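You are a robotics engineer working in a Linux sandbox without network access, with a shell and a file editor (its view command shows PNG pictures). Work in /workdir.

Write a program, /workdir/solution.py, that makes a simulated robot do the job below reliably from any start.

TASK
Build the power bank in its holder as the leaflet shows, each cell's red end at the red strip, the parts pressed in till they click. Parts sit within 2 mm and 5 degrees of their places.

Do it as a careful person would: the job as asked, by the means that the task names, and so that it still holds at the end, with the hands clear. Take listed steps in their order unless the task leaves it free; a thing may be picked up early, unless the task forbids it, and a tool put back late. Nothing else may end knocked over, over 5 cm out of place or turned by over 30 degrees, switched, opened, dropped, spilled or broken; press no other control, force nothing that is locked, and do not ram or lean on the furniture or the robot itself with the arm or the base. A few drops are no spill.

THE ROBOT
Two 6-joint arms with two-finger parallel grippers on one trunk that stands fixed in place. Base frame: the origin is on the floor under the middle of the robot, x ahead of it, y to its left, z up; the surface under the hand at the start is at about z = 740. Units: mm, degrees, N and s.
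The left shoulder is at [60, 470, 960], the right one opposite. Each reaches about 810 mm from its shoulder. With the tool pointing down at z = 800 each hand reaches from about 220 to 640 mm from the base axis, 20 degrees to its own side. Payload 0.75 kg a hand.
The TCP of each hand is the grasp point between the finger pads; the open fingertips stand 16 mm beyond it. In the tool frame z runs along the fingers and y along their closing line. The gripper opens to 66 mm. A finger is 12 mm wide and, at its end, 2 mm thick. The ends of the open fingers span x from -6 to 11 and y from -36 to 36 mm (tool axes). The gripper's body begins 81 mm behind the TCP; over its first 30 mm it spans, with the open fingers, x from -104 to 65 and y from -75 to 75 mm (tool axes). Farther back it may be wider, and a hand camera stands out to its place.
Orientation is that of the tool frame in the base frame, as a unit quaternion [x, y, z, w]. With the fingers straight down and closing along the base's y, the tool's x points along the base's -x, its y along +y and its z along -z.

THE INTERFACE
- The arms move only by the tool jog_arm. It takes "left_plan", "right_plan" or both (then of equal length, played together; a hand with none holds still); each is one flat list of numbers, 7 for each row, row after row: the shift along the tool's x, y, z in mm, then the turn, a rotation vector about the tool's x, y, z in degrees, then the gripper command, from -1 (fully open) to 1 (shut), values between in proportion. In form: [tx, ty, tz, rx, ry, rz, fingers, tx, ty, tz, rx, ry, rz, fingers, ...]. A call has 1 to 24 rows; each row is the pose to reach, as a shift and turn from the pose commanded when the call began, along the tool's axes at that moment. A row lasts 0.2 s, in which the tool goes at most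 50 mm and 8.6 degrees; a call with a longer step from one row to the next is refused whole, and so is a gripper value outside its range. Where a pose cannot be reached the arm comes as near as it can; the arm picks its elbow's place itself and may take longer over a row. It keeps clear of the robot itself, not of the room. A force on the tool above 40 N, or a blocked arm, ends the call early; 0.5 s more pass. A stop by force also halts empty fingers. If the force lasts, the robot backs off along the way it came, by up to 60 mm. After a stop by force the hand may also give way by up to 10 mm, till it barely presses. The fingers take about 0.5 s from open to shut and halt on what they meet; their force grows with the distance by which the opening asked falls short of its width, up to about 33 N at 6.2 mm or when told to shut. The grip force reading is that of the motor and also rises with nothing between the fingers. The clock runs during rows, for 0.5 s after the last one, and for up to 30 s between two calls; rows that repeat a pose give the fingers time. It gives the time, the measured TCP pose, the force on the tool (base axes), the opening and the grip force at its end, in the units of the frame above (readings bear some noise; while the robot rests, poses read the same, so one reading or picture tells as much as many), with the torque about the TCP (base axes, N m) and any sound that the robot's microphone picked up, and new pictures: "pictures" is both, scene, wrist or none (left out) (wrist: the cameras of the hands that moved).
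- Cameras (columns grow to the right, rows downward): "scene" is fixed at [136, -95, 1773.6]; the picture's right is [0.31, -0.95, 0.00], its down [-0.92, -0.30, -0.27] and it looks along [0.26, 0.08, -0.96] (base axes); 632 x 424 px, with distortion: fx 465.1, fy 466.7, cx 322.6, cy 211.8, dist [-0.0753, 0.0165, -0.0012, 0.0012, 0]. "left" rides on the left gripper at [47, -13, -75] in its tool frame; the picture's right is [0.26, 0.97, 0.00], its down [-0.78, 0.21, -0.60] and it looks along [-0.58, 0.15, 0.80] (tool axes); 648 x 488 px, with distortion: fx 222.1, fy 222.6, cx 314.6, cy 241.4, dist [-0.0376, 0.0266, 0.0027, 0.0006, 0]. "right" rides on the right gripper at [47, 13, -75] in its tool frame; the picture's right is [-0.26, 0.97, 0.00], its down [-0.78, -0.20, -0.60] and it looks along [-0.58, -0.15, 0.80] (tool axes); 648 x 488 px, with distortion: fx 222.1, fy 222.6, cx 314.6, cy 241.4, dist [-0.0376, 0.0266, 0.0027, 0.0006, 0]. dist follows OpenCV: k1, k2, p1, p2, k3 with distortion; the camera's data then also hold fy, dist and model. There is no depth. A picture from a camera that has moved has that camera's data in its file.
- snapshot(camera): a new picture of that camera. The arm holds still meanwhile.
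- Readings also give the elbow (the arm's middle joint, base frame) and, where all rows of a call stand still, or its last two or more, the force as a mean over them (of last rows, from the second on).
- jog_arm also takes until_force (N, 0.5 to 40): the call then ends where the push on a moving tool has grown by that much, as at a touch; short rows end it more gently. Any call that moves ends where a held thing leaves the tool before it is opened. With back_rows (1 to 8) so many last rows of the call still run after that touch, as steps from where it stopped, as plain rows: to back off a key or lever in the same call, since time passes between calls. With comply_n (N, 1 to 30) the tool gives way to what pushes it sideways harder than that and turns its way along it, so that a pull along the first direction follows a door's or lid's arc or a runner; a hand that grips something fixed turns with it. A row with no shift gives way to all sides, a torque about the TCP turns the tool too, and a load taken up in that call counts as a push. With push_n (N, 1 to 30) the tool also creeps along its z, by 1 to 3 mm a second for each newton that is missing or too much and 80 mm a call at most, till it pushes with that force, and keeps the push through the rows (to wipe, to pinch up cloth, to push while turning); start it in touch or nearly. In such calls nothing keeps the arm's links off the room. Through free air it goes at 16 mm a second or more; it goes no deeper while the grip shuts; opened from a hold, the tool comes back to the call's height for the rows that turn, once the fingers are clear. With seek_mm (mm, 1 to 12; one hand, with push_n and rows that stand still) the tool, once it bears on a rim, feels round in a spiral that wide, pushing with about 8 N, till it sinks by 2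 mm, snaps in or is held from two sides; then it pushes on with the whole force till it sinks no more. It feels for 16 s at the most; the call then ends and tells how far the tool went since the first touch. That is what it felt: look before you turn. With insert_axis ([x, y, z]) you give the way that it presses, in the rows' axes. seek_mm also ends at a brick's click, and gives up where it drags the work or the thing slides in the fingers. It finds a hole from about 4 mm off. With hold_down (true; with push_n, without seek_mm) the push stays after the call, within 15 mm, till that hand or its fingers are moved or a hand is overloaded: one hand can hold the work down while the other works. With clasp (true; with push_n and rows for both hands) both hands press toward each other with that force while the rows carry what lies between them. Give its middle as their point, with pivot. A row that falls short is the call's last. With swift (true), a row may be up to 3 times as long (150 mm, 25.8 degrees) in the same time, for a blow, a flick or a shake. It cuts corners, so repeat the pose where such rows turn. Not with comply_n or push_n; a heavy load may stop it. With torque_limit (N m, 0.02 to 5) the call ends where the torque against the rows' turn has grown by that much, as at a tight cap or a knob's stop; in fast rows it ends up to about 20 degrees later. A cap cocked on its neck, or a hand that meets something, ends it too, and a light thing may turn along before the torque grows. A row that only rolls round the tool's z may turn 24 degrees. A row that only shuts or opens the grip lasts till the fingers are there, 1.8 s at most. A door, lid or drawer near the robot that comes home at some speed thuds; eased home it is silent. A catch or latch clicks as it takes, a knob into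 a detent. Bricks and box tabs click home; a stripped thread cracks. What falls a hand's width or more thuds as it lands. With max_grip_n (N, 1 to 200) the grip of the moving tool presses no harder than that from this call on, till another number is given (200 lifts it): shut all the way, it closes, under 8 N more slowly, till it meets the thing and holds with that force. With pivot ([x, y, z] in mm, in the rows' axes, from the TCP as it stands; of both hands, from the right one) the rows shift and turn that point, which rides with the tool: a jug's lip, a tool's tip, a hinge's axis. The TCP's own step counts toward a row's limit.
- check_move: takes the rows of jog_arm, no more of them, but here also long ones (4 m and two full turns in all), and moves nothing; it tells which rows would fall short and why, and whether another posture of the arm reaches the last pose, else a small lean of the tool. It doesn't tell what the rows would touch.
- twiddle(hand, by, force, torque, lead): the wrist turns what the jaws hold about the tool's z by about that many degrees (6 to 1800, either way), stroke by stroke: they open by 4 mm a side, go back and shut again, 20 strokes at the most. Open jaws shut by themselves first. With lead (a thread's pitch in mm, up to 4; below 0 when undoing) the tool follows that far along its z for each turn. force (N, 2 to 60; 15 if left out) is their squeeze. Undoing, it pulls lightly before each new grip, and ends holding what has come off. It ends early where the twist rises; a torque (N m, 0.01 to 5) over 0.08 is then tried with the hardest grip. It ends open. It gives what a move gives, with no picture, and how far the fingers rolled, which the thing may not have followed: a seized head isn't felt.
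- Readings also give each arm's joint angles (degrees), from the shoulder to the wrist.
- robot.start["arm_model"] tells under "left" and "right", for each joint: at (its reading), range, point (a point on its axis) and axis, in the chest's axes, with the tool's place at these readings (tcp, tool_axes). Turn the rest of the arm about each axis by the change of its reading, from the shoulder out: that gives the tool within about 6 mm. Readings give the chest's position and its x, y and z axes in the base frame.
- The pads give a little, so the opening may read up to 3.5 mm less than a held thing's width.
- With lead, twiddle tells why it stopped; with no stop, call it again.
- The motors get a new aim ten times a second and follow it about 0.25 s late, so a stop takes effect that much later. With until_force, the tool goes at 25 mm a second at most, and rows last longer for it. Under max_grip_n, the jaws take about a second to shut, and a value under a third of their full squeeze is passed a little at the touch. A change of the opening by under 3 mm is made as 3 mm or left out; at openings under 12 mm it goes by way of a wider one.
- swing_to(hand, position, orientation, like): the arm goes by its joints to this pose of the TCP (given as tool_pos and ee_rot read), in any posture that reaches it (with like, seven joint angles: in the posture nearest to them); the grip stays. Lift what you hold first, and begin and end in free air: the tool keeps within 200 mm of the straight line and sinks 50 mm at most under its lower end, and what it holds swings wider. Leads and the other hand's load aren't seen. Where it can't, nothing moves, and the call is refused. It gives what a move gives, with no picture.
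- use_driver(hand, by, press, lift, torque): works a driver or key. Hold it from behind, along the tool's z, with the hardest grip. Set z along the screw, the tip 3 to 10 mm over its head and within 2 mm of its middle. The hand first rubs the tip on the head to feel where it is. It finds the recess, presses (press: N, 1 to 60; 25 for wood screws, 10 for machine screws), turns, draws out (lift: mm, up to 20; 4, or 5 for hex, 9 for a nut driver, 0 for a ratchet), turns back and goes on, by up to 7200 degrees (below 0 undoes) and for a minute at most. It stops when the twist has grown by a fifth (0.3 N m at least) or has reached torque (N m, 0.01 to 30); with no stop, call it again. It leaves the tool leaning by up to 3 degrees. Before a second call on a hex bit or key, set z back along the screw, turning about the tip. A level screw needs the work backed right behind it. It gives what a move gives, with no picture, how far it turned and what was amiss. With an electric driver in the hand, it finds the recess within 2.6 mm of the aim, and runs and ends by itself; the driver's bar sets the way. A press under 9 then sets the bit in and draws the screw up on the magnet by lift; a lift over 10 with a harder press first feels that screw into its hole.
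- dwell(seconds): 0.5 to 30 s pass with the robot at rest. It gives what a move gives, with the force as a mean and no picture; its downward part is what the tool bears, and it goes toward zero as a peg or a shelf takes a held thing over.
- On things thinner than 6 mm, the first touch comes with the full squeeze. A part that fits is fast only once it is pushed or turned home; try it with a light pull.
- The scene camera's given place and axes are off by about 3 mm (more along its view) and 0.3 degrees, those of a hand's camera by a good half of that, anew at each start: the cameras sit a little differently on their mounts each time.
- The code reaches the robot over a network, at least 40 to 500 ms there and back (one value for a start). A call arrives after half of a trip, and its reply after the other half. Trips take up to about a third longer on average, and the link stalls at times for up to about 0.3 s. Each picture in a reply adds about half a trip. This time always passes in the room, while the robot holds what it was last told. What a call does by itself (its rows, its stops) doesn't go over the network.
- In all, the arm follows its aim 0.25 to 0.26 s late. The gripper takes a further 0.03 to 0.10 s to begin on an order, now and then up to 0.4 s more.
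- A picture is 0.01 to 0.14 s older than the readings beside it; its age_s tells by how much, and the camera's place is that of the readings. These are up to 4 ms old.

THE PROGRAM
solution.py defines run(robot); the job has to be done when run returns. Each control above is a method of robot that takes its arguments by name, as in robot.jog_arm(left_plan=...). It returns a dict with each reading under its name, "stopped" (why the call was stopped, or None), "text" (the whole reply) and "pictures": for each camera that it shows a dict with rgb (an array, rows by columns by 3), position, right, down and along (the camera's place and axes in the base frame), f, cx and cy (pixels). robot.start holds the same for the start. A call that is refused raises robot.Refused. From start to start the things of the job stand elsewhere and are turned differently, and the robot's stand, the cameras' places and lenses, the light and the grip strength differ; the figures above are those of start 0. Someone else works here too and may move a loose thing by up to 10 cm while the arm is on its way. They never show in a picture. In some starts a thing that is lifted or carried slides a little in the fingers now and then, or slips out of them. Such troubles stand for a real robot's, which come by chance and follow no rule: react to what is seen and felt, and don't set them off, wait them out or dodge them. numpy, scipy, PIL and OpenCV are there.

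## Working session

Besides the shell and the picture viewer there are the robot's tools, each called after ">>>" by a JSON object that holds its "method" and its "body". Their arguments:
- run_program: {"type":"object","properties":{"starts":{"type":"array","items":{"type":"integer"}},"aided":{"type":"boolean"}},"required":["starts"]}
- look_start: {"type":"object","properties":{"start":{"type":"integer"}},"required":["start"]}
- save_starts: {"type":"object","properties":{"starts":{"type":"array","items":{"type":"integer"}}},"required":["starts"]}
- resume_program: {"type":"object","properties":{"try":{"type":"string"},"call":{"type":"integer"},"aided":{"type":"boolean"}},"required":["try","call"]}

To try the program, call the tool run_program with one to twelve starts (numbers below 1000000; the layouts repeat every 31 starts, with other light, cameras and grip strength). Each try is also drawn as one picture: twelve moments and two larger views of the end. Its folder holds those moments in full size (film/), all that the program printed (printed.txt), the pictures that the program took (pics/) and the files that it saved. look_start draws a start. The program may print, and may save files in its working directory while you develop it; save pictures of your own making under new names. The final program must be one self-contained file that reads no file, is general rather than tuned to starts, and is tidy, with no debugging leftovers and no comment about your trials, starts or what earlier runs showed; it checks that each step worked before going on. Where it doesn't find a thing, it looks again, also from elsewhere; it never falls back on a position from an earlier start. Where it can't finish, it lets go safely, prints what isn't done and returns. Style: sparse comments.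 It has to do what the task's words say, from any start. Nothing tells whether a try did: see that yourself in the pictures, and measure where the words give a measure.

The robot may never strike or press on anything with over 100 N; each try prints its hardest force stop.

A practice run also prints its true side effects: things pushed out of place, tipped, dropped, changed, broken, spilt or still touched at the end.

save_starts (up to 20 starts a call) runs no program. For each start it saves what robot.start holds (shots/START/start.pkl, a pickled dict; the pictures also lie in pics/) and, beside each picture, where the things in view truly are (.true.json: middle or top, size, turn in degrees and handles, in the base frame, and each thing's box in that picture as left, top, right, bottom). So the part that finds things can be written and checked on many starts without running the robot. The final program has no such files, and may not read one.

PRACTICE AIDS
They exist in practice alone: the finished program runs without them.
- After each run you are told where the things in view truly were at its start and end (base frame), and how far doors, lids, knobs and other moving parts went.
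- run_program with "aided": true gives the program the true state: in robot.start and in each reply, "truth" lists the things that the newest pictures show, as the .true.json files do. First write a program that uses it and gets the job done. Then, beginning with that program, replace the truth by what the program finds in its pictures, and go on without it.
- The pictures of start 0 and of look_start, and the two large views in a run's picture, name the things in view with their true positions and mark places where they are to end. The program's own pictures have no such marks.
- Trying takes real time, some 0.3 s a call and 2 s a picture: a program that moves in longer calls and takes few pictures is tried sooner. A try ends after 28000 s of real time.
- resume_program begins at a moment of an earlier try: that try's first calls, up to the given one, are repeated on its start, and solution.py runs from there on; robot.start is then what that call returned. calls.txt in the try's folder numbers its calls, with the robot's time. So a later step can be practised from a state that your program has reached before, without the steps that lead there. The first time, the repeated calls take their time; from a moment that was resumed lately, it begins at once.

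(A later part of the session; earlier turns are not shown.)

```bash
cd /workdir && wc -l src/* && cat src/d_arm.py
```

```text
   185 src/a_geom.py
   102 src/b_models.py
   325 src/c_vision.py
   232 src/d_arm.py
   271 src/e_parts.py
   365 src/f_bench.py
   152 src/g_plan.py
   433 src/h_hands.py
    97 src/hh_awkward.py
   139 src/i_lid.py
   165 src/j_job.py
  2466 total


# ---------------------------------------------------------------- the arms

SHOULDER = np.array([60, 470, 960.0])
UPPER, KINK, FORE, HAND = 305.85, 11.227, 300.0, 199.8
MOUNTS = {'left': pose((47.08, -12.48, -75.46), turn((-31.173, -23.963, 72.406))),
          'right': pose((46.97, 12.46, -76.13), turn((-25.712, -33.354, 100.766)))}
LOWEST, HIGHEST = np.array([-120, -60, 28, -110, 10, -168]), np.array([120, 69.3, 160, 110, 118, 168])
STIFFNESS = np.array([0.75, 4.6, 3.96, 1.36, 0.65, 0.18])  # N m for each degree
PLAY = np.array([0.28, 0.78, 0.5, 0.18, 0.22, 0.35])  # degrees by which friction holds each joint back
ERROR_SIZES = np.r_[1, 1.5, 1.5, 3, 3, 3, 1e-3, 0.15, 0.3, 0.5, 0.7, 1e-3, 1, 1, 1.5, 0.3, 0.3, 0.3]
TIP = np.array([2.75, 0, 16])
OPEN = 66.0


class Setback(Exception):
    """A step did not work and has to be tried anew."""


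class GiveUp(Exception):
    """The job cannot go on."""


class Link:
    """The robot's controls, with an ear for parts that click home or pop out again."""

    def __init__(self, robot):
        self.robot, self.start, self.clicks, self.clicked = robot, robot.start, 0, False

    def call(self, control, **arguments):
        try:
            reply = getattr(self.robot, control)(**arguments)
        except self.robot.Refused as refusal:
            raise Setback(refusal) from None
        heard = str(reply.get('heard'))
        clicks = heard.count('snap') + heard.count('click')
        self.clicks, self.clicked = self.clicks + clicks - heard.count('pop'), self.clicked or clicks > 0
        return reply

    def listen(self):
        self.clicked = False


def spin(axis, degrees):
    c, s = np.cos(np.radians(degrees)), np.sin(np.radians(degrees))
    i, j = (axis + 1) % 3, (axis + 2) % 3
    R = np.zeros(np.shape(degrees) + (3, 3))
    R[..., axis, axis], R[..., i, i], R[..., j, j], R[..., j, i], R[..., i, j] = 1, c, c, s, -s
    return R


def linkage(shoulder, q):
    """A point on each joint's axis, the axes and the tool's pose, for one or many rows of joint angles."""
    q = np.moveaxis(np.asarray(q, float), -1, 0)
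    waist = spin(2, q[0])
    elbow = shoulder + UPPER * (waist @ spin(1, q[1] + KINK))[..., 2]
    fore = waist @ spin(1, q[1] + q[2]) @ spin(2, q[3])
    wrist = elbow + FORE * fore[..., 2]
    T = np.zeros(q.shape[1:] + (4, 4))
    T[..., :3, :3] = fore @ spin(1, q[4]) @ spin(2, q[5])
    T[..., :3, 3], T[..., 3, 3] = wrist + HAND * T[..., :3, 2], 1
    points = np.stack(np.broadcast_arrays(shoulder, shoulder, elbow, wrist, wrist, wrist), -2)
    axes = np.stack([waist[..., 2], waist[..., 1], waist[..., 1], fore[..., 2], fore[..., 1], T[..., :3, 2]], -2)
    return points, axes, T


def angles(shoulder, T):
    """The joint angles for one or many poses of the tool; beyond its reach the arm is straight."""
    w = T[..., :3, 3] - HAND * T[..., :3, 2] - shoulder
    d = norm(w)
    waist, slope = np.degrees(np.arctan2(w[..., 1], w[..., 0])), np.degrees(np.arccos(w[..., 2] / d))
    upper = slope - np.degrees(np.arccos(np.clip((UPPER ** 2 + d * d - FORE ** 2) / (2 * UPPER * d), -1, 1)))
    fore = slope + np.degrees(np.arccos(np.clip((FORE ** 2 + d * d - UPPER ** 2) / (2 * FORE * d), -1, 1)))
    M = np.swapaxes(spin(2, waist) @ spin(1, fore), -1, -2) @ T[..., :3, :3]
    wrist = np.degrees([np.arctan2(M[..., 1, 2], M[..., 0, 2]), np.arccos(np.clip(M[..., 2, 2], -1, 1)),
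                        np.arctan2(M[..., 2, 1], -M[..., 2, 0])])
    return np.stack([waist, upper - KINK, fore - upper + KINK, *wrist], -1)


def weight_torques(points, axes, T):
    elbow, wrist = points[..., 2, :], points[..., 3, :]
    masses = ((0.8, (points[..., 0, :] + elbow) / 2, 1), (0.75, (elbow + wrist) / 2, 2), (1.0, T[..., :3, :] @ (15, 0, -120, 1), 5))
    return sum((np.cross(at[..., None, :] - points, -0.0098 * kg * Z) * axes).sum(-1) * (np.arange(6) <= last)
               for kg, at, last in masses)


class Arm:
    """One arm: where it truly is, and how far its aim must lead for its soft, sticky joints to follow."""

    def __init__(self, link, side):
        self.link, self.side = link, side
        self.sign = 1 if side == 'left' else -1
        self.shoulder = SHOULDER * (1, self.sign, 1)
        self.mount, self.error = MOUNTS[side], np.zeros(len(ERROR_SIZES))
        self.local = np.eye(4)  # what a close look adds to the calibration, good till the arm travels on
        self.play = np.c_[np.zeros(6), PLAY]
        self.play_doubt = np.tile(np.diag([0.3, 0.12]) ** 2, (6, 1, 1))
        self.ways, self.push, self.stops, self.jolted = np.zeros(6), np.zeros(3), 0, False
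        self.read(link.start)
        self.aim, self.grip, self.gain = self.q - self.sag(self.q), OPEN, np.ones(3)
        self.held = self.hold = self.width = None

    def read(self, reply):
        self.reply, self.opening = reply, reply[self.side + '_opening']
        q = np.delete(np.array(reply[self.side + '_joint angles'], float), 2) * (-self.sign, 1, 1, -self.sign, 1, -self.sign)
        points, axes, T = linkage(self.shoulder, q)
        R = Rotation.from_quat(reply[self.side + '_ee_rot']).as_matrix()
        J = np.r_[np.radians(np.cross(axes, T[:3, 3] - points).T), 1.5 * axes.T, 1.5 * np.eye(6)]
        miss = np.r_[reply[self.side + '_tool_pos'] - T[:3, 3], 1.5 * turn_of(R @ T[:3, :3].T), np.zeros(6)]
        self.q = q + np.linalg.lstsq(J, miss, rcond=None)[0]

    def tool_at(self, q, error=None):
        e = self.error if error is None else error
        bent = q + e[:6] + e[6:12] * weight_torques(*linkage(self.shoulder, q))
        return self.local @ linkage(self.shoulder, bent)[2] @ pose(e[12:15])

    def camera_at(self, q, error=None):
        e = self.error if error is None else error
        return self.tool_at(q, e) @ turned(self.mount, e[15:], TIP)

    def joints_for(self, T):
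        q = angles(self.shoulder, inv(self.local) @ T @ pose(-self.error[12:15])) - self.error[:6]
        return q - self.error[6:12] * weight_torques(*linkage(self.shoulder, q))

    @property
    def tool(self):
        return self.tool_at(self.q)

    @property
    def tip(self):
        return apply(self.tool, TIP)

    def sag(self, q):
        weight = (0, 0.145, 0, 0, 0.5, 0) * weight_torques(*linkage(self.shoulder, q))
        return self.play[:, 0] + (0, -0.05, 0.5, 0, 0.05, 0) + weight - self.give(q, self.push)

    def give(self, q, force, at=TIP):
        """How far the joints' aims must lead for a point of the tool to push with a force."""
        points, axes, T = linkage(self.shoulder, q)
        return (np.cross(apply(T, at)[..., None, :] - points, np.asarray(force)[..., None, :] / 1000) * axes).sum(-1) / STIFFNESS

    def leads(self, path):
        """The aims that take the joints along a path, and the way each joint goes last."""
        path = np.vstack([self.q, path])
        ways = np.clip(np.diff(path, axis=0) / 0.02, -1, 1)
        ways = np.vstack([ways[0], ways])
        return path - self.sag(path) + ways * self.play[:, 1], ways[-1]

    def learn(self, before):
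        """Takes in how far each joint fell short of its aim in a free move."""
        travel, ways = np.abs(self.q - before), self.ways
        drift = 0.03 + 0.008 * min(travel[:5].sum(), 25)
        miss = self.q - self.aim - self.sag(self.q) + ways * self.play[:, 1]
        noise = 0.09 + np.array([0, 0.03, 0.07, 0, 0.04, 0]) / np.tan(np.radians(np.clip(self.q[2] - KINK, 10, 90))) ** 2
        for j in range(6):
            P = self.play_doubt[j] = self.play_doubt[j] + np.diag([drift, drift / 10]) ** 2
            h = np.array([1, -ways[j]])
            if abs(ways[j]) == 1 and travel[j] > 0.1:
                gain = P @ h / (h @ P @ h + noise[j] ** 2)
                self.play[j] += gain * np.clip(miss[j], -1, 1)
                self.play_doubt[j] = P - np.outer(gain, h @ P)
        self.play[:, 1] = np.clip(self.play[:, 1], 0.03, 1.3)

    def line(self, T, step=10, start=None):
        """Joint angles along the straight way of the tool to a pose, slower toward the end."""
        start = self.tool if start is None else start
        far, angle = gap(start, T)
        u = np.linspace(0, 1, int(max(far / step, angle / 5)) + 3)[1:]
        return self.joints_for(np.array([blend(start, T, v) for v in 1 - (1 - u) ** 1.5]))

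    def steady(self):
        """Sets the aim outright to where the arm stands, since a stop may have changed it unnoticed."""
        aim = self.q - self.sag(self.q)
        T = linkage(self.shoulder, aim)[2]
        like = np.insert(aim * (-self.sign, 1, 1, -self.sign, 1, -self.sign), 2, 0)
        with contextlib.suppress(Setback):
            self.read(self.link.call('swing_to', hand=self.side, position=T[:3, 3].tolist(), like=like.tolist(),
                                     orientation=Rotation.from_matrix(T[:3, :3]).as_quat().tolist()))
            self.jolted = bool(self.reply['stopped'])
            self.aim = self.q if self.jolted else aim


def hand(T, opening, fitted=False):
    """The two fingers and the gripper's body."""
    return [Body(shape, T @ pose(Y * side * np.clip(opening, 0, OPEN) / 2), fitted) for shape, side in zip(FINGERS, SIDES)] + \
           [Body(PALM, T, False)]


def send(aims, pictures='none'):
    """Plays rows of joint aims for one arm or both, cut up so that the robot accepts them."""
    arms = list(aims)
    rows = np.stack([np.vstack([arm.aim, aims[arm]]) for arm in arms], 1)
    if np.abs(np.diff(rows, axis=0)).max() > 180:
        raise Setback('a joint would pass its end')
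    rows[1:] += np.maximum(KINK + 15.5 - rows[1:, :, 2:3], 0) * (0, -0.5, 1, 0, -0.5, 0)  # a straighter elbow is refused
    poses = [linkage(arm.shoulder, rows[:, k])[2] for k, arm in enumerate(arms)]
    steps = np.max([[max(np.divide(gap(A, B), (44, 7.8))) for A, B in zip(P, P[1:])] for P in poses], 0)
    steps = np.maximum(steps, np.abs(np.diff(rows, axis=0)).max((1, 2)) / 12)
    rows = np.vstack([np.linspace(a, b, int(n) + 2)[1:] for a, b, n in zip(rows, rows[1:], steps)])
    for start in range(0, len(rows), 24):
        now, plans = rows[start:start + 24], {}
        for k, arm in enumerate(arms):
            relative = inv(linkage(arm.shoulder, arm.aim)[2]) @ linkage(arm.shoulder, now[:, k])[2]
            fingers = np.full(len(now), 1 - 2 * np.clip(arm.grip / OPEN, 0, 1))
            plans[arm.side + '_plan'] = np.c_[relative[:, :3, 3], turn_of(relative), fingers].ravel().tolist()
        reply = arms[0].link.call('jog_arm', **plans, pictures=pictures if start + 24 >= len(rows) else 'none')
        cut = reply['stopped'] or next((key for key in reply if 'out of reach' in key), None)
        for k, arm in enumerate(arms):
            arm.read(reply)
            arm.aim, arm.stops, arm.jolted = (arm.q, arm.stops + 1, True) if cut else (now[-1, k], 0, arm.jolted)
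        if cut:
            raise Setback(cut)
    return reply


def move(paths, pictures='none', free=True, wait=1):
    """Takes arms along their joint paths."""
    before, aims = {arm: arm.q for arm in paths}, {}
    rows = max(len(np.reshape(path, (-1, 6))) for path in paths.values()) + 1 + wait
    for arm, path in paths.items():
        if free and arm.jolted:
            arm.steady()
        lead, arm.ways = arm.leads(np.reshape(path, (-1, 6)))
        aims[arm] = np.vstack([lead] + [lead[-1]] * (rows - len(lead)))
    reply = send(aims, pictures)
    for arm in paths if free else []:
        if gap(arm.tool, arm.tool_at(np.reshape(paths[arm], (-1, 6))[-1]))[0] > 35:
            arm.steady()
            raise Setback('an arm is off its way')
        arm.learn(before[arm])
    return reply
```

```bash
cd /workdir && cat src/h_hands.py
```

```text
# ---------------------------------------------------------------- taking and leaving parts

FORCES = (10, 18, 25, 31, 37)
DITHERS = np.array([(0, 0, 0), (0, 0, 0), (0.7, 0, 0), (-0.7, 0, 0), (0, 0.7, 0), (0, -0.7, 0)])
PRESSED_FROM_ABOVE = {'cell': (8, [(x, 0, 8.1) for x in (0, -12, 12)]), 'charger': (0, [(0, y, -0.35) for y in (3, 6, 1)])}


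def hover(arm, T, height):
    """Joint angles above a pose, drawn in toward the shoulder where the arm would be too straight."""
    inward = unit((arm.shoulder - T[:3, 3]) * (1, 1, 0))
    q = arm.joints_for(np.array([shifted(T, Z * height + inward * d) for d in range(0, 60, 3)]))
    return q[(strain(q) + np.arange(len(q)) * 0.5).argmin()]


def glide(arm, T, pictures='none', step=5, free=True):
    return move({arm: arm.line(T, step)}, pictures, free)


def rise(arm, height, pictures='none'):
    """Straight up out of the work, then on to a height."""
    path = np.vstack([arm.line(shifted(arm.tool, Z * min(height, 18)), 5), hover(arm, arm.tool, height)])
    return move({arm: path}, pictures, free=False)


def settle_at(arm, T, within=0.6, tries=3):
    for _ in range(tries):
        if norm(arm.tip - apply(T, TIP)) > within:
            move({arm: arm.joints_for(T)})


def descend(arm, T, up):
    """Comes down onto a pose, and anew from a little above it where the sticky joints leave the tips off it."""
    for attempt in range(3):
        if attempt:
            glide(arm, shifted(T, up * 3.5), step=3)
        glide(arm, T, step=3)
        miss = arm.tip - apply(T, TIP)
        if -2 < miss @ up < 0.7 and norm(np.cross(miss, up)) < 1.3:
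            return
    if miss @ up > 1:
        glide(arm, shifted(T, -up), step=3, free=False)


def squeeze(arm, grip, pictures='none'):
    arm.grip = grip
    return send({arm: [arm.aim] * 3}, pictures)


def ease(arm, part, force):
    """Takes the push off the fingers at the charger, where one would sink in beside the torch's socket and stick."""
    if part.name == 'charger':
        send({arm: [arm.aim + arm.give(arm.q, force * Z)] * 2})


def let_go(arm, room=8):
    """Opens the fingers; where they would wedge between the neighbours and take those along, less widely."""
    part = arm.held
    part.T, arm.held = arm.tool @ arm.hold, None
    for _ in range(3):
        squeeze(arm, arm.width + room)
        if arm.opening > min(arm.grip, OPEN) - 1:
            return
        room = max(arm.opening - arm.width - 1, 2)
        squeeze(arm, 0)
        if part.name == 'cell' and room == 2:
            glide(arm, shifted(arm.tool, Z * 3), step=2, free=False)
    squeeze(arm, arm.width + 2)


def in_hand(bench, arm, loose):
    """How a held part may shift. Its own hand sees a thin one only edge-on, and cannot tell a small one's distance or turn."""
    axes, kind = arm.tool[:3, :3].T, arm.held.kind
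    if kind.small and loose < 3:
        across = unit(np.cross(axes[1], arm.tip - arm.camera_at(arm.q)[:3, 3]))
        return freedom([arm.held], arm.tip, [1.5 * loose * across, 0.2 * axes[1]], 0)
    loose = 0.05 if kind.thin and arm.width < 5 and not bench.witness else loose
    return freedom([arm.held], arm.tip, axes * [[1.5 * loose], [0.2], [1.5 * loose]], axes * [[0.7], [3 * loose], [0.7]])


def gripped(arm):
    return max(arm.width - 4, 0.35) < arm.opening < arm.width + (-0.1 if arm.held.kind.small else 2.5)


def check_grip(arm):
    if not gripped(arm):
        raise Setback(f'the {arm.held.name} is not in the fingers as it should be')


def views_for(bench, arm):
    """The hand's view and that of the other hand if it watches, with the freedom of the latter."""
    views = [bench.view(a) for a in (arm, bench.witness) if a]
    return views, [freedom([v], arm.tip, 0.4, 0.15) for v in views[1:]]


def find_hold(bench, arm, loose=1.0):
    """Fits the held part in the pictures."""
    check_grip(arm)
    (views, freedoms), part = views_for(bench, arm), arm.held
    if bench.witness:  # a plate's ends are too short to count in a general fit
        Fit([(views[1], bench.scene([part]))],
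            [in_hand(bench, arm, 1), freedom([part], part.middle, [12 * part.T[:3, 0]], 0)], (20, 5, 36, 10))
        arm.hold = inv(arm.tool) @ part.T
    for size, reaches in ((loose, (10 * len(views), 5, 3)), (3, (30, 10, 5, 3))):
        bodies = bench.scene([part])
        Fit([(view, bodies) for view in views], [in_hand(bench, arm, size)] + freedoms, reaches)
        if share(part) > 0.35:
            arm.hold = inv(arm.tool) @ part.T
            return
    raise Setback(f'the {part.name} is not seen in the fingers')


def take_bearing(bench, arm, marks, size=1.0):
    """Fits the given things and the held part in the pictures, and corrects the arm's pose by them."""
    (views, freedoms), held = views_for(bench, arm), [arm.held] if arm.held else []
    view, camera, places, bodies = views[0], views[0].T, [b.T for b in marks], bench.scene(marks + held)
    freedoms += [freedom([view] + view.fingers + held, arm.tip, size, size / 3)] + [in_hand(bench, arm, 0.4) for _ in held]
    freedoms += [freedom([b], b.middle, 0.5 if b is bench.holder else 0.25, (0, 0, 0.3)) for b in marks[1:]]
    Fit([(v, bodies) for v in views], freedoms, (20, 8, 3) if size > 2 else (9, 5, 3))
    for body, T in zip(marks, places):
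        body.T = T
    if sum(b.support for b in marks) < max(100, 0.25 * sum(b.seen for b in marks)):
        return False
    if held and share(arm.held) > 0.3:
        arm.hold = inv(view.T @ inv(camera) @ arm.tool) @ arm.held.T
    arm.local = view.T @ inv(camera) @ arm.local
    return True


def post_witness(bench, arm, place, marks):
    """Sends the other hand to watch a long part from the side as it goes in."""
    other, target = bench.other(arm), place[:3, 3] + Z * 15
    away = unit((target - other.shoulder) * (1, 1, 0))
    across = unit(np.cross(place[:3, 0], Z))
    busy = bench.loaded(arm, arm.tool) + bench.loaded(arm, place @ inv(arm.hold))
    _, q = bench.viewpoint(other, target, 200, across * np.sign(across @ away) + 0.4 * away - Z * 1.1, busy)
    if q is not None:
        bench.travel(other, q, 'wrist')
        if take_bearing(bench, other, marks, 3):
            bench.witness = other


def reach(bench, part, step, opening, up=Z, depth=0):
    """Steers the fingers to their place at a part by sight, and gives the pose that they were to take."""
    arm, others, views = step.arm, bench.things(part), []
    goal = leaned(part.T @ step.grip, step.lean)
    aside = goal[:3, :2] @ (-22, -24 * arm.sign) * (1, 1, 0)
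    arm.grip = min(step.width + 24, OPEN)
    bench.travel(arm, hover(arm, shifted(goal, aside), 42), 'wrist')
    for size, height in ((4, 18), (1.5, 5)):
        views.append(bench.view(arm))
        views[-1].cover(others)
        refine(part, views, others, size, (20, 8, 3) if size > 2 else (10, 5, 3), True)
        goal = leaned(part.T @ step.grip, step.lean)
        if max(part.score, share(part) * part.kind.thin) < 0.4 or not np.isfinite(strain(arm.joints_for(goal))):
            raise Setback(f'the {part.name} is not where it was')
        arm.grip = opening
        glide(arm, shifted(goal, up * height), 'wrist' if size > 2 else 'none')
    settle_at(arm, shifted(goal, up * height), 1.2, 1)
    descend(arm, shifted(goal, -Z * depth), up)
    return goal


def grasp(bench, part, step, giver=None):
    arm = step.arm
    part.T = part.kind.likes(giver.tool @ giver.hold if giver else part.T, step.T)
    up, depth = (-(part.T @ step.grip)[:3, 2], 1) if giver else (Z, 2 * part.prone)
    goal = reach(bench, part, step, step.width + part.kind.room, up, depth)
    off = inv(arm.tool) @ goal
    off = shifted(turned(np.eye(4), Y * turn_of(off), TIP), (apply(off, TIP) - TIP) * (1, 0, 1))
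    ease(arm, part, 1.1)
    arm.held, arm.hold, arm.width, part.propped = part, off @ inv(step.grip), step.width, False
    try:
        squeeze(arm, 0)
    except Setback:
        arm.steady()


def lift(bench, arm, pictures='none'):
    """Raises the held part, after sliding it out where it lies under the lid's rim."""
    def room(shift, bodies):
        return clearance(bench.loaded(arm, shifted(arm.tool, shift))[::-1], bodies, 3)
    lid, around = [bench.named('lid')], bench.obstacles()
    if room(12 * Z, lid) < 1.5:
        shifts = (turn(Z * yaw) @ X * far + Z for far in range(6, 70, 6) for yaw in range(0, 360, 30))
        free = (s for s in shifts if room(s + 12 * Z, lid) > 2.9 and
                min(room(s * (u, u, 1), around) for u in (0.5, 1)) > min(room(Z, around), 0) - 1)
        glide(arm, shifted(arm.tool, next(free, Z)), step=3, free=False)
    rise(arm, 35, pictures)


def pick(bench, part, step, giver=None):
    arm = step.arm
    grasp(bench, part, step, giver)
    if part.name == 'torch' and step.width < 13 and (arm.opening > 9.9) != (step.width > 11):
        arm.hold, arm.width = arm.hold @ flat(0, 0, 0, 90), 22 - step.width  # its sides differ too little for the camera
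    check_grip(arm)
    if giver:
        let_go(giver, 14)
        glide(giver, giver.tool @ pose(-Z * 45), step=10, free=False)
        bench.park(giver)
        rise(arm, 5, 'wrist')
    else:
        lift(bench, arm, 'wrist')
    find_hold(bench, arm)


def hand_over(bench, part, step):
    bench.travel(step.arm, step.T @ inv(step.arm.hold))
    check_grip(step.arm)
    pick(bench, part, step.taker, step.arm)


def rest(bench, part, step):
    """Puts the held part down on the lid, to take it anew."""
    arm = step.arm
    bench.travel(arm, hover(arm, step.T @ inv(arm.hold), 15), 'wrist')
    check_grip(arm)
    if not take_bearing(bench, arm, [bench.named('lid')], 3):
        bench.parts.remove(bench.named('lid'))
        raise Setback('the lid is not where it was')
    glide(arm, shifted(step.T, Z * 4) @ inv(arm.hold))
    glide(arm, shifted(step.T, -Z * 0.8) @ inv(arm.hold), step=2, free=False)
    let_go(arm, 10)
    part.T = resting(part.shape, part.T, apply(step.T, part.shape.points)[:, 2].min())
    rise(arm, 35)


def load(arm, forces):
    """Bears down with the tips, which are in touch, by steps of force till something clicks; then eases off again."""
    start, tip, lead, low = arm.aim, arm.tip, arm.give(arm.q, -Z), 0
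    with contextlib.suppress(Setback):
        for force in forces:
            if not arm.link.clicked:
                send({arm: start + np.outer(np.linspace(low, force, 4)[1:], lead)})
                low = force
        if low:
            send({arm: start + np.outer((low / 2, 0), lead)})
    if arm.tip[2] > tip[2] + 10:
        arm.steady()


def stances(bench, arm, tip, step=3):
    """The tool's poses with its tips at a point and its jaws about level, and their costs."""
    R = turn(Z * heading(tip - arm.shoulder)) @ attitudes(step)
    R = R[np.abs(R[..., 2, 1]) < 0.3]
    T = pose(tip - R @ TIP, R)
    cost = bench.strain(arm, T) + (T[:, 2, 1] / 0.2) ** 2
    ok = np.isfinite(cost) & ((T[:, 2, :3] @ PALM.points.T).min(1) + T[:, 2, 3] > TABLE + 6)
    return T[ok], cost[ok]


def pressing(bench, points):
    """The arm that reaches some points best with shut fingers, and its pose at the first of them."""
    def cost(option):
        arm, T = option
        return max(strain(arm.joints_for(shifted(T, p - points[0]))) for p in points) + \
            (angle_between(T[:3, 2], -Z) / 20) ** 2 + 0.5 * (arm.q[1] < 0)
    arm, T = min(((arm, pointed(arm, points[0], tilt)) for arm in bench.arms for tilt in range(0, 52, 4)), key=cost)
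    arm.grip = 0
    return arm, T


def touch(bench, arm, T, marks):
    """Sets the fingers' ends on the surface at the tips of a pose."""
    T = shifted(T, Z * (5 * abs(T[2, 0]) + 2 * abs(T[2, 1])))
    if max(gap(arm.tool, T)) > 35:
        bench.park(bench.other(arm))
        bench.travel(arm, shifted(T, Z * 10), 'wrist')
    else:
        glide(arm, shifted(T, Z * 8), 'wrist')
    if arm.opening > arm.grip + 3:
        arm.grip = arm.opening + 4
        raise Setback('something is between the fingers')
    if not take_bearing(bench, arm, marks, 2.5):
        raise Setback('the work is not seen')
    glide(arm, shifted(T, Z * 4), step=2)
    settle_at(arm, shifted(T, Z * 4), 0.8)
    glide(arm, shifted(T, -Z * 2), step=2, free=False)
    return T


def press(bench, arm, T, marks):
    """Presses on a part that lies in its place; true if it clicks."""
    bench.link.listen()
    touch(bench, arm, T, marks)
    load(arm, FORCES)
    rise(arm, 20)
    return bench.link.clicked


def press_home(bench, part, place, arm=None, tries=3):
    """Presses a part down into its place, with an arm as it stands or else with the best one; true if it clicks."""
    grip, points = PRESSED_FROM_ABOVE.get(part.name, (0, [Z * part.shape.middle[2]]))
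    points = apply(place, part.shape.middle) + np.array(points[:tries])
    if arm:
        T = arm.tool
    else:
        options = [(cost + (angle_between(T[:3, 2], -Z) / 20) ** 2 - 100 * abs(T[1, 1]), arm, T)
                   for arm in bench.arms for T, cost in zip(*stances(bench, arm, points[0]))]
        if not options:
            raise Setback(f'the {part.name} cannot be pressed')
        _, arm, T = min(options, key=lambda option: option[0])
    arm.grip, lowest_corner = grip, apply(T, TIP) - T[:3, 0] * (4, 4, 0) * np.sign(T[2, 0]) * part.kind.small
    clicked = any(press(bench, arm, shifted(T, point - lowest_corner), bench.landmarks(part)) for point in points)
    rise(arm, 30)
    return clicked


def line_up(bench, arm, marks, T):
    """Brings the held part to a pose by what the camera shows."""
    for _ in range(2):
        check_grip(arm)
        take_bearing(bench, arm, marks)
        goal = T @ inv(arm.hold)
        if norm((arm.tip - apply(goal, TIP)) * (1, 1, 0.3)) < 0.8 and gap(arm.tool, goal)[1] < 1:
            return
        glide(arm, goal, step=3)
        settle_at(arm, goal, 0.7, 2)


def offset_in_touch(bench, arm, marks, place):
    """How far the held part's middle and its ends are from their places; since it touches, it cannot be lower than those."""
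    check_grip(arm)
    take_bearing(bench, arm, marks)
    T, shape = arm.tool @ arm.hold, arm.held.shape
    ray = apply(T, shape.middle) - arm.camera_at(arm.q)[:3, 3]
    T = shifted(T, ray / ray[2] * np.clip(place[2, 3] - T[2, 3], 0, 4))
    arm.hold = inv(arm.tool) @ T
    points = np.outer((0, -1, 1), X * shape.high[0])
    return apply(T, points) - apply(place, points)


def way_in(part, place, drop, outward):
    """The legs by which a part goes into its place from just above it: each a row of poses and a force to bear with."""
    entry = part.kind.entry
    if part.name == 'cell':  # the red end first, and against its strip
        stops = (-3.5, 8, entry + 8), (-3.5, 8, entry + 0.5), (2, 8, entry + 0.5), (2, 4, entry - 5), (0, 2, drop)
        return [([shifted(nosed(place, angle), (x, 0, z)) for x, angle, z in stops], 0 * Z)]
    if 'strip' in part.name:  # down on the ribs, and along them to the wall
        legs = [([(-1.2, entry + 2.5), (-1.2, entry - 1)], 0, 0), ([(-0.5, entry - 1.5)], 0.5, 1.5),
                ([(0.5, entry - 2)], 2, 1.5), ([(0.3, drop)], 1, 1.5)]
        return [([shifted(place, (outward * x, 0.7, z)) for x, z in stops], outward * X * aside - Z * down)
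                for stops, aside, down in legs]
    return [([shifted(place, Z * z) for z in [entry + 2.5, entry - 3] + [drop - 1] * part.kind.thin], 0 * Z)]


def follow(arm, legs, shift):
    """Takes the held part slowly along legs."""
    for poses, arm.push in legs:
        tools = [arm.tool] + [shifted(T, shift) @ inv(arm.hold) for T in poses]
        move({arm: np.vstack([arm.line(B, 2, A) for A, B in zip(tools, tools[1:])])}, free=False)
    arm.push = np.zeros(3)


def lower(bench, arm, marks, place, drop):
    """Lowers the held part into its place, and presses a small one home; false if that does not work."""
    part, kind, pressed = arm.held, arm.held.kind, 0
    legs = way_in(part, place, drop, np.sign(place[0, 3] - bench.shell.T[0, 3]))
    above = legs[0][0].pop(0)
    for attempt, dither in enumerate(DITHERS):
        if kind.thin and attempt:
            find_hold(bench, arm)
        if kind.thin or not attempt:
            glide(arm, shifted(above, Z * 5) @ inv(arm.hold), 'wrist')
        line_up(bench, arm, marks, shifted(above, dither))
        follow(arm, legs, dither)
        load(arm, [4] * (part.name != 'cell'))
        off = offset_in_touch(bench, arm, marks, place)
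        if bench.link.clicked or norm(off[0, :2]) < 2 + kind.thin / 2 and off[0, 2] < drop + 3.5 + kind.thin and \
                off[:, 2].max() < (kind.entry - 1.2 if kind.thin else max(drop + 5, kind.entry - 4)):
            load(arm, FORCES if kind.small else FORCES[:kind.thin])
            pressed += 1
            if bench.link.clicked or not kind.small:
                return True
        glide(arm, shifted(arm.tool, Z * (kind.entry + 4 + 10 * kind.thin - off[:, 2].min())), 'wrist', 3, False)
        if pressed == 3:
            break
    if part.name == 'button' and pressed == 3:  # its ends look alike, but only one of them fits
        arm.hold = arm.hold @ (kind.symmetries[1] if (arm.tool @ arm.hold)[2, 2] > 0 else UPRIGHT)
        part.symmetries = kind.symmetries[::2]
    else:
        part.failures += 1 + kind.small
    return False


def seat(bench, part, step):
    arm, kind, marks, hold = step.arm, part.kind, bench.landmarks(part), step.arm.hold
    bench.travel(arm, hover(arm, step.T @ inv(hold), kind.entry + 22), 'wrist')
    find_hold(bench, arm)
    if not take_bearing(bench, arm, marks, 3):
        raise Setback('the shell is not seen')
    if kind.thin:
        post_witness(bench, arm, step.T, marks)
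        find_hold(bench, arm)
    place = nosed(kind.likes(step.T, step.T @ inv(hold) @ arm.hold), -kind.nose / 2)
    drop = drop_for(bench, part, place @ inv(arm.hold), arm.width, 3) if kind.entry > 5 else 0
    if drop is None or not np.isfinite(strain(arm.joints_for(place @ inv(arm.hold)))) or gap(hold, arm.hold)[1] > 12:
        raise Setback(f'the {part.name} has shifted in the fingers')
    bench.link.listen()
    if not lower(bench, arm, marks, place, drop):
        raise Setback(f'the {part.name} does not go in')
    ease(arm, part, 2.5)
    let_go(arm, 8 if kind.thin else 4)
    rise(arm, 20)
    arm.steady()
    if kind.thin or bench.link.clicked:
        rise(arm, 30)
    elif not press_home(bench, part, place, None if part.name == 'charger' else arm):
        raise Setback(f'the {part.name} does not click')
    part.T = place
    if kind.thin and not in_place(bench, part):
        raise Setback(f'the {part.name} is not in its place')
    part.seated = True


def overhang(part, place):
    """How far the two ends of a long part are from their places."""
    ends = np.outer(SIDES, np.eye(3)[part.shape.high.argmax()] * (part.shape.high.max() - 2)) + 12 * Z * part.kind.thin
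    return apply(inv(place) @ part.T, ends) - ends


def in_place(bench, part):
    """Tells by a look whether a part stands where it has been put."""
    place, across = part.T, part.T[:3, 1] * part.kind.thin
    view = bench.look(part.middle, 130, across * np.sign(across @ (part.middle - bench.shell.middle)) - 1.2 * Z)
    Fit([(view, bench.scene(bench.landmarks() + [part]))],
        [freedom([view], part.middle, 3, 1), freedom([part], part.middle, 1.5, 1.5)], (20, 8, 3))
    view.cover(bench.things(part))
    shows = share(part) > 0.4 and (part.kind.thin or part.kind.marks.agreement(part.T[None], [view])[0][0] > 0.2)
    off, part.T = overhang(part, place), place
    return shows and norm(off).max() < 2.5 + 2 * (not part.kind.thin)
```

```bash
cd /workdir && cat src/j_job.py; cat mk; cat e
```

```text
# ---------------------------------------------------------------- the job

def prepare(bench):
    """Calibrates the arms on the holder and finds the loose things."""
    for _ in range(3):
        with contextlib.suppress(Setback):
            for arm in bench.arms:
                arm.steady()
                bench.park(arm)
                bench.find_mount(arm)
            bench.find_holder()
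            for arm in bench.arms:
                bench.tour(arm)
            views = bench.survey()
            bench.sight_afar(views)
            return bench.take_stock(views)
    raise GiveUp('the table could not be looked over')


def locate(bench, name):
    """The next loose part of a kind, made sure of by a close look."""
    for slant in ((0, 0), (0.6, 0), (0, 0.6), (0, -0.6), None):
        for _ in range(4):
            loose = [p for p in bench.parts if p.name == name and not p.seated]
            if not loose:
                break
            part = min(loose, key=lambda p: norm(p.middle - bench.holder.middle) + 500 * p.failures)
            if bench.examine(part):
                return part
            bench.parts.remove(part)
            bench.look_round(part.middle)
        if slant:
            bench.take_stock(bench.survey(slant))
    raise GiveUp(f'no {name} was found')


def recover(bench):
    """Gets both hands into free air after a setback, and gives the parts that they have lost."""
    lost = []
    for arm in bench.arms:
        arm.push = np.zeros(3)
        if arm.held and (not gripped(arm) or arm.stops > 1 or arm.held is bench.other(arm).held and gripped(bench.other(arm))):
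            part = arm.held
            let_go(arm, 14)
            lost += [part] * (part is not bench.other(arm).held)
    for arm in sorted(bench.arms, key=lambda arm: arm.held is not None):
        if arm.tip[2] < TABLE + 70:
            rise(arm, 40)
        arm.steady()
        if not arm.held:
            bench.park(arm)
    return lost


def missing_clicks(bench):
    return sum(p.seated and not p.kind.thin for p in bench.parts) - bench.link.clicks


def lies_in(part, place):
    off = overhang(part, part.kind.likes(place, part.T))
    return norm(off[:, :2]).max() < 6 and off[:, 2].max() < 15


def put_in(bench, name, place):
    """Takes a part to its place step by step, planning anew after each, till it is seated."""
    part, amiss, stuck, bench.tried = None, False, 0, []
    for _ in range(40):
        try:
            if amiss:
                part, amiss = None, False
                for lost in recover(bench):
                    bench.parts.remove(lost)
                    bench.look_round(lost.middle * (1, 1, 0) + Z * TABLE)
            if not bench.named('lid'):
                locate(bench, 'lid')
            bearer = next((arm for arm in bench.arms if arm.held), None)
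            part = bearer.held if bearer else part or locate(bench, name)
            if name == 'lid':
                return close(bench, part, place)
            goal = bench.shell.T @ place
            if not bearer and lies_in(part, goal) and (missing_clicks(bench) < 0 or name == 'cell' and press_home(bench, part, goal)):
                part.T, part.seated = goal, True
                return
            steps = None if part.propped and not stuck else Planner(bench, part, goal).plan()
            if bearer and (steps is None or part.failures > 1):
                set_down(bench, bearer)
                part.failures, part = 0, None
            elif steps is None:
                part.failures += 1
                if part.failures > 1:
                    stuck += not (part.kind.small and fetch(bench, part) or not part.kind.thin and shove(bench, part))
                    part.failures = 1
                if stuck > 2:
                    raise GiveUp(f'there is no way to take the {name} to its place')
                part = None
            else:
                step = steps[0]
                bench.tried += [(s.arm, leaned(s.T @ s.grip, s.lean)) for s in (step, step.taker) if s]
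                bench.park(bench.other(step.arm))
                {'pick': pick, 'rest': rest, 'pass': hand_over, 'seat': seat}[step.what](bench, part, step)
                if part.seated:
                    return
        except (Setback, ValueError):  # the latter where a fit has nothing to go by
            amiss = True
        if any(arm.stops > 4 for arm in bench.arms):
            raise GiveUp('a hand is caught')
    raise GiveUp(f'the {name} would not go in')


def look_over(bench):
    """After a pop: presses home again what still lies in its place, and takes the others for lost."""
    seated = sorted((p for p in bench.parts if p.seated and not p.kind.thin), key=lambda p: (p.name == 'charger', -p.middle[1]))
    for part in seated:
        with contextlib.suppress(Setback):
            if missing_clicks(bench) > 0:
                recover(bench)
                if not in_place(bench, part):
                    bench.parts.remove(part)
                    bench.look_round(part.middle)
                elif part.name != 'charger' or all(p.name != 'gauge' for p in seated):
                    press_home(bench, part, part.T, tries=1)


def undone(bench):
    """The steps whose parts are not in their places."""
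    return [(name, place) for name, place in STEPS if not any(
        p.seated and p.name == name and norm(p.middle - apply(bench.shell.T @ place, p.shape.middle)) < 10 for p in bench.parts)]


def build(bench):
    prepare(bench)
    for _ in range(2 * len(STEPS)):
        put_in(bench, *undone(bench)[0])
        if not undone(bench):
            return
        look_over(bench)


def withdraw(bench):
    """Leaves the hands empty and clear of the work."""
    for _ in range(3):
        try:
            recover(bench)
            for arm in bench.arms:
                if arm.held:
                    set_down(bench, arm)
                    bench.park(arm)
            return
        except Setback:
            continue


def run(robot):
    bench = Bench(robot)
    try:
        build(bench)
    except (GiveUp, Setback) as trouble:
        print(f'Stopped, since {trouble}.')
    withdraw(bench)
    if undone(bench):
        print(f'Not put in: {", ".join(name for name, _ in undone(bench))}.')
    else:
        print('The power bank is built' + (', but a part in it has come loose.' if missing_clicks(bench) > 0 else '.'))
#!/bin/bash
# mk runner "cfg dict"
cd /workdir; echo "CFG=dict($2)" > /tmp/cfg.py; python dev/build.py dev/rec.py dev/trace.py /tmp/cfg.py dev/$1.py; python -c "import solution"
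#!/bin/bash
(cat /workdir/dev/ed.py; cat) | python -
```

```bash
cd /workdir && cat src/i_lid.py; cat dev/ed.py; cat /tmp/mem.py
```

```text
# ---------------------------------------------------------------- the lid, which is too wide for one hand

CLASP = 6.0
STAND = Shape([box(-32, 32, -77, 77, -20, 11, PALE, True)], 20)


def clasp_for(bench, arm, lid, places):
    """The tool's pose in the lid's frame with the pad of the outer finger on the arm's own end of the lid."""
    options, around = [], bench.obstacles(lid)
    for tilt, lean, flip in itertools.product(range(16, 48, 4), range(-24, 25, 4), SIDES):
        z = turn(-Y * lean) @ turn(-X * tilt * arm.sign) @ -Z
        x = unit(np.cross(z, Y)) * flip
        R = np.c_[x, np.cross(z, x), z]
        T = pose((0, 92 * arm.sign, 6) - R @ (TIP + Y * OPEN / 2 * np.sign(R[1, 1]) * arm.sign), R)
        options.append((strain(arm.joints_for(places @ T)).max() + (lean / 10) ** 2 + ((tilt - 15) / 15) ** 2 + (x[0] < 0), T))
    for cost, T in sorted(options, key=lambda option: option[0]):
        hands = [hand(P @ T, OPEN) for P in places]
        if np.isfinite(cost) and all(clearance(h[2:], around) > 5 and clearance(h[:2], around) > 1 for h in hands):
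            return T
    raise GiveUp('the lid cannot be reached')


def carry(holds, poses, step=8, pictures='wrist', free=True):
    """Takes both hands through poses of the lid."""
    paths = {arm: [arm.tool] + [T @ hold for T in poses] for arm, hold in holds.items()}
    counts = [int(max(max(np.divide(gap(*tools[k:k + 2]), (step, 3))) for tools in paths.values())) + 2 for k in range(len(poses))]
    move({arm: arm.joints_for(np.array([blend(A, B, u) for A, B, n in zip(tools, tools[1:], counts) for u in np.arange(1, n + 1) / n]))
          for arm, tools in paths.items()}, pictures, free, 2)


def find_lid(bench, lid, holds, marks=()):
    """Fits the lid between the hands, corrects their poses by the marks, and gives their poses in its frame."""
    views, bodies = [bench.view(arm) for arm in bench.arms], bench.scene([lid, *marks])
    cameras = [view.T for view in views]
    T = blend(*(arm.tool @ inv(hold) for arm, hold in holds.items()), 0.5)
    span, own = bench.arms[0].tip - bench.arms[1].tip, np.subtract(*(apply(T @ hold, TIP) for hold in holds.values()))
    lid.T = turned(T, np.degrees(np.cross(unit(own), unit(span))), apply(T, lid.shape.middle))
    for size in (1.5, 4):
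        freedoms = [freedom([view], arm.tip, 0.9, 0.3) for view, arm in zip(views, bench.arms)]
        freedoms += [freedom([lid], lid.middle, size, lid.T[:3, :3].T * [[size / 2], [1.5 * size], [size / 2]])]
        freedoms += [freedom(views + [lid], lid.middle, 2, 0.6)] * bool(marks)
        Fit([(view, bodies) for view in views], freedoms, (int(10 * size), 8, 3))
        if share(lid) > 0.55:
            for arm, view, camera in zip(bench.arms, views, cameras):
                arm.local = view.T @ inv(camera) @ arm.local
            return {arm: inv(lid.T) @ arm.tool for arm in bench.arms}
    raise Setback('the lid is not between the hands')


def bear(bench, lid, force):
    """Changes the force with which the hands press on the lid's ends."""
    aims = {}
    for arm in bench.arms:
        push = -lid.T[:3, 1] * arm.sign * force
        aims[arm] = arm.aim + np.outer(np.r_[np.linspace(0, 1, 8)[1:], 1], arm.give(arm.q, push - arm.push))
        arm.push = push
    send(aims, 'wrist')


def lay_lid(bench, lid, place):
    """Carries the lid between both hands and sets it on the shell."""
    raised, above = flat(*lid.T[:2, 3], place[2, 3] + 28, heading(lid.T[:3, 0])), shifted(place, Z * 28)
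    places = np.array([lid.T, *(blend(raised, above, u) for u in np.linspace(0, 1, 7)), place])
    holds, marks = {arm: clasp_for(bench, arm, lid, places) for arm in bench.arms}, bench.landmarks()

    def backed(distance):
        return {arm: shifted(hold, Y * arm.sign * distance) for arm, hold in holds.items()}
    for arm in sorted(bench.arms, key=lambda arm: -arm.q[1]):
        arm.grip = OPEN
        bench.travel(arm, shifted(lid.T @ backed(10)[arm], Z * 30), 'wrist')
        if not take_bearing(bench, arm, [lid], 4):
            raise Setback('the lid is not where it was')
    carry(backed(6), [lid.T])
    if not all([take_bearing(bench, arm, [lid]) for arm in bench.arms]):
        raise Setback('the lid is not where it was')
    for distance in (3, 2.5, 0):
        carry(backed(distance), [lid.T], 2, 'none', distance > 0)
    bear(bench, lid, CLASP)
    holds = find_lid(bench, lid, holds)
    if abs(lid.T[2, 3] - TABLE - 20) < 4 and gap(lid.T, place)[0] > 50:
        bench.stands.append(Body(STAND, lid.T))
    carry(holds, [shifted(lid.T, Z * 18), raised], 5)
    holds = find_lid(bench, lid, holds)
    carry(holds, [above], 10)
    for height in (16, 8, 6, 6, 6, 6):
        holds = find_lid(bench, lid, holds, marks)
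        off = overhang(lid, place)
        if np.abs(off[:, :2]).max() < 1.3 and off[:, 2].max() < 10:
            break
        carry(holds, [shifted(place, Z * height)], 3)
    carry(holds, [place], 2, free=False)
    holds = find_lid(bench, lid, holds, marks)
    bear(bench, lid, 0)
    carry(backed(10), [lid.T, shifted(lid.T, Z * 28)], 4, 'none', False)


def inspect_lid(bench, lid):
    view = bench.look(lid.middle, 150, X - Z)
    bench.shell.T = bench.holder.T
    Fit([(view, bench.scene([lid, bench.shell, bench.holder]))],
        [freedom([view], lid.middle, 3, 1), freedom([lid], lid.middle, (2.5, 2.5, 1), (0.5, 1, 1.5)),
         freedom([bench.shell], bench.shell.middle, (0.5, 0.5, 0), (0, 0, 0.25))], (20, 8, 4, 3))
    if share(lid) < 0.5:
        raise Setback('the lid is not on the shell')


def wipe(bench, lid, side, end):
    """Tips a corner of the lid that hangs over down beside the shell's lip, and draws it in against that."""
    corner, inner = apply(lid.T, [(side * 29, end * 82, 13), (0, end * 53, 13)])
    arm, T = pressing(bench, [corner, inner])
    T = touch(bench, arm, T, [lid])
    for arm.push, shift in ((-4 * Z, 0), (2 * unit(inner - corner) - 4 * Z, 0.8)):
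        glide(arm, shifted(T, (inner - corner) * shift), step=3, free=False)
    arm.push = np.zeros(3)
    rise(arm, 20)


def close(bench, lid, place):
    """Gets the lid onto the shell, squares it up and presses it home."""
    if np.abs(overhang(lid, bench.shell.T @ place)).max() > 9:
        lay_lid(bench, lid, bench.shell.T @ place)
    wiped = 0
    for attempt in range(9):
        inspect_lid(bench, lid)
        off = overhang(lid, bench.shell.T @ place)
        if np.abs(off).max() > 9:
            break
        if np.abs(off[:, :2]).max() > 0.9 and wiped < 2 or attempt and not wiped:
            end = int(off[:, 1].mean() > 0) if abs(off[:, 1].mean()) > 0.7 else np.abs(off[:, 0]).argmax()
            wipe(bench, lid, np.sign(off[end, 0]), SIDES[end])
            wiped += 1
        elif press(bench, *pressing(bench, [apply(lid.T, Z * 13)]), [lid]):
            lid.seated = True
            return
        else:
            wiped = 0
    raise Setback('the lid does not click')
def sub(f,a,b,n=1):
    f='/workdir/'+f if not f.startswith('/') else f
    s=open(f).read(); assert a in s,(f,a[:60]); open(f,'w').write(s.replace(a,b,n))
def between(f,a,b,new):
    """replaces from marker a up to (not including) marker b; b=None is the end of file"""
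    f='/workdir/'+f
    s=open(f).read(); i=s.index(a); j=len(s) if b is None else s.index(b,i+1); open(f,'w').write(s[:i]+new+s[j:])
A,B,C,D,E,F,G,H,I,J=['src/'+n+'.py' for n in 'a_geom b_models c_vision d_arm e_parts f_bench g_plan h_hands i_lid j_job'.split()]
exec(open('/workdir/dev/pre.py').read())
import resource,tracemalloc
rss=lambda:resource.getrusage(resource.RUSAGE_SELF).ru_maxrss//1024
print('import',rss())
D=load('086_start217'); print('loaded',rss())
L=[int(l.split()[0]) for l in open('/workdir/runs/086_start217/trace.txt') if ' look ' in l][1:9]
b=bench_at(D,L[-1]); b.parts=[]; views=[]
for c in L:
    r=D['log'][c][2]; A=[a for a in b.arms if a.side in r.get('pictures',{})][0]; A.read(r)
    v=View(r['pictures'][A.side],A.camera_at(A.q),A.gain,hand(A.tool,A.opening)[:2]); v.arm,v.q=A,A.q; views.append(v)
print('views',rss())
b.sight_afar(views); print('afar',rss())
for n in list(KINDS)[1:]:
    b.seek(n,views); print(n,rss(),end='; ')
print()
print({k:(v.nbytes//2**20 if hasattr(v,'nbytes') else type(v).__name__) for k,v in views[0].__dict__.items()})
for n,pl in STEPS[:8]:
    Planner(b,b.named(n),b.shell.T@pl).plan(); print(n,rss(),end='; ')
```

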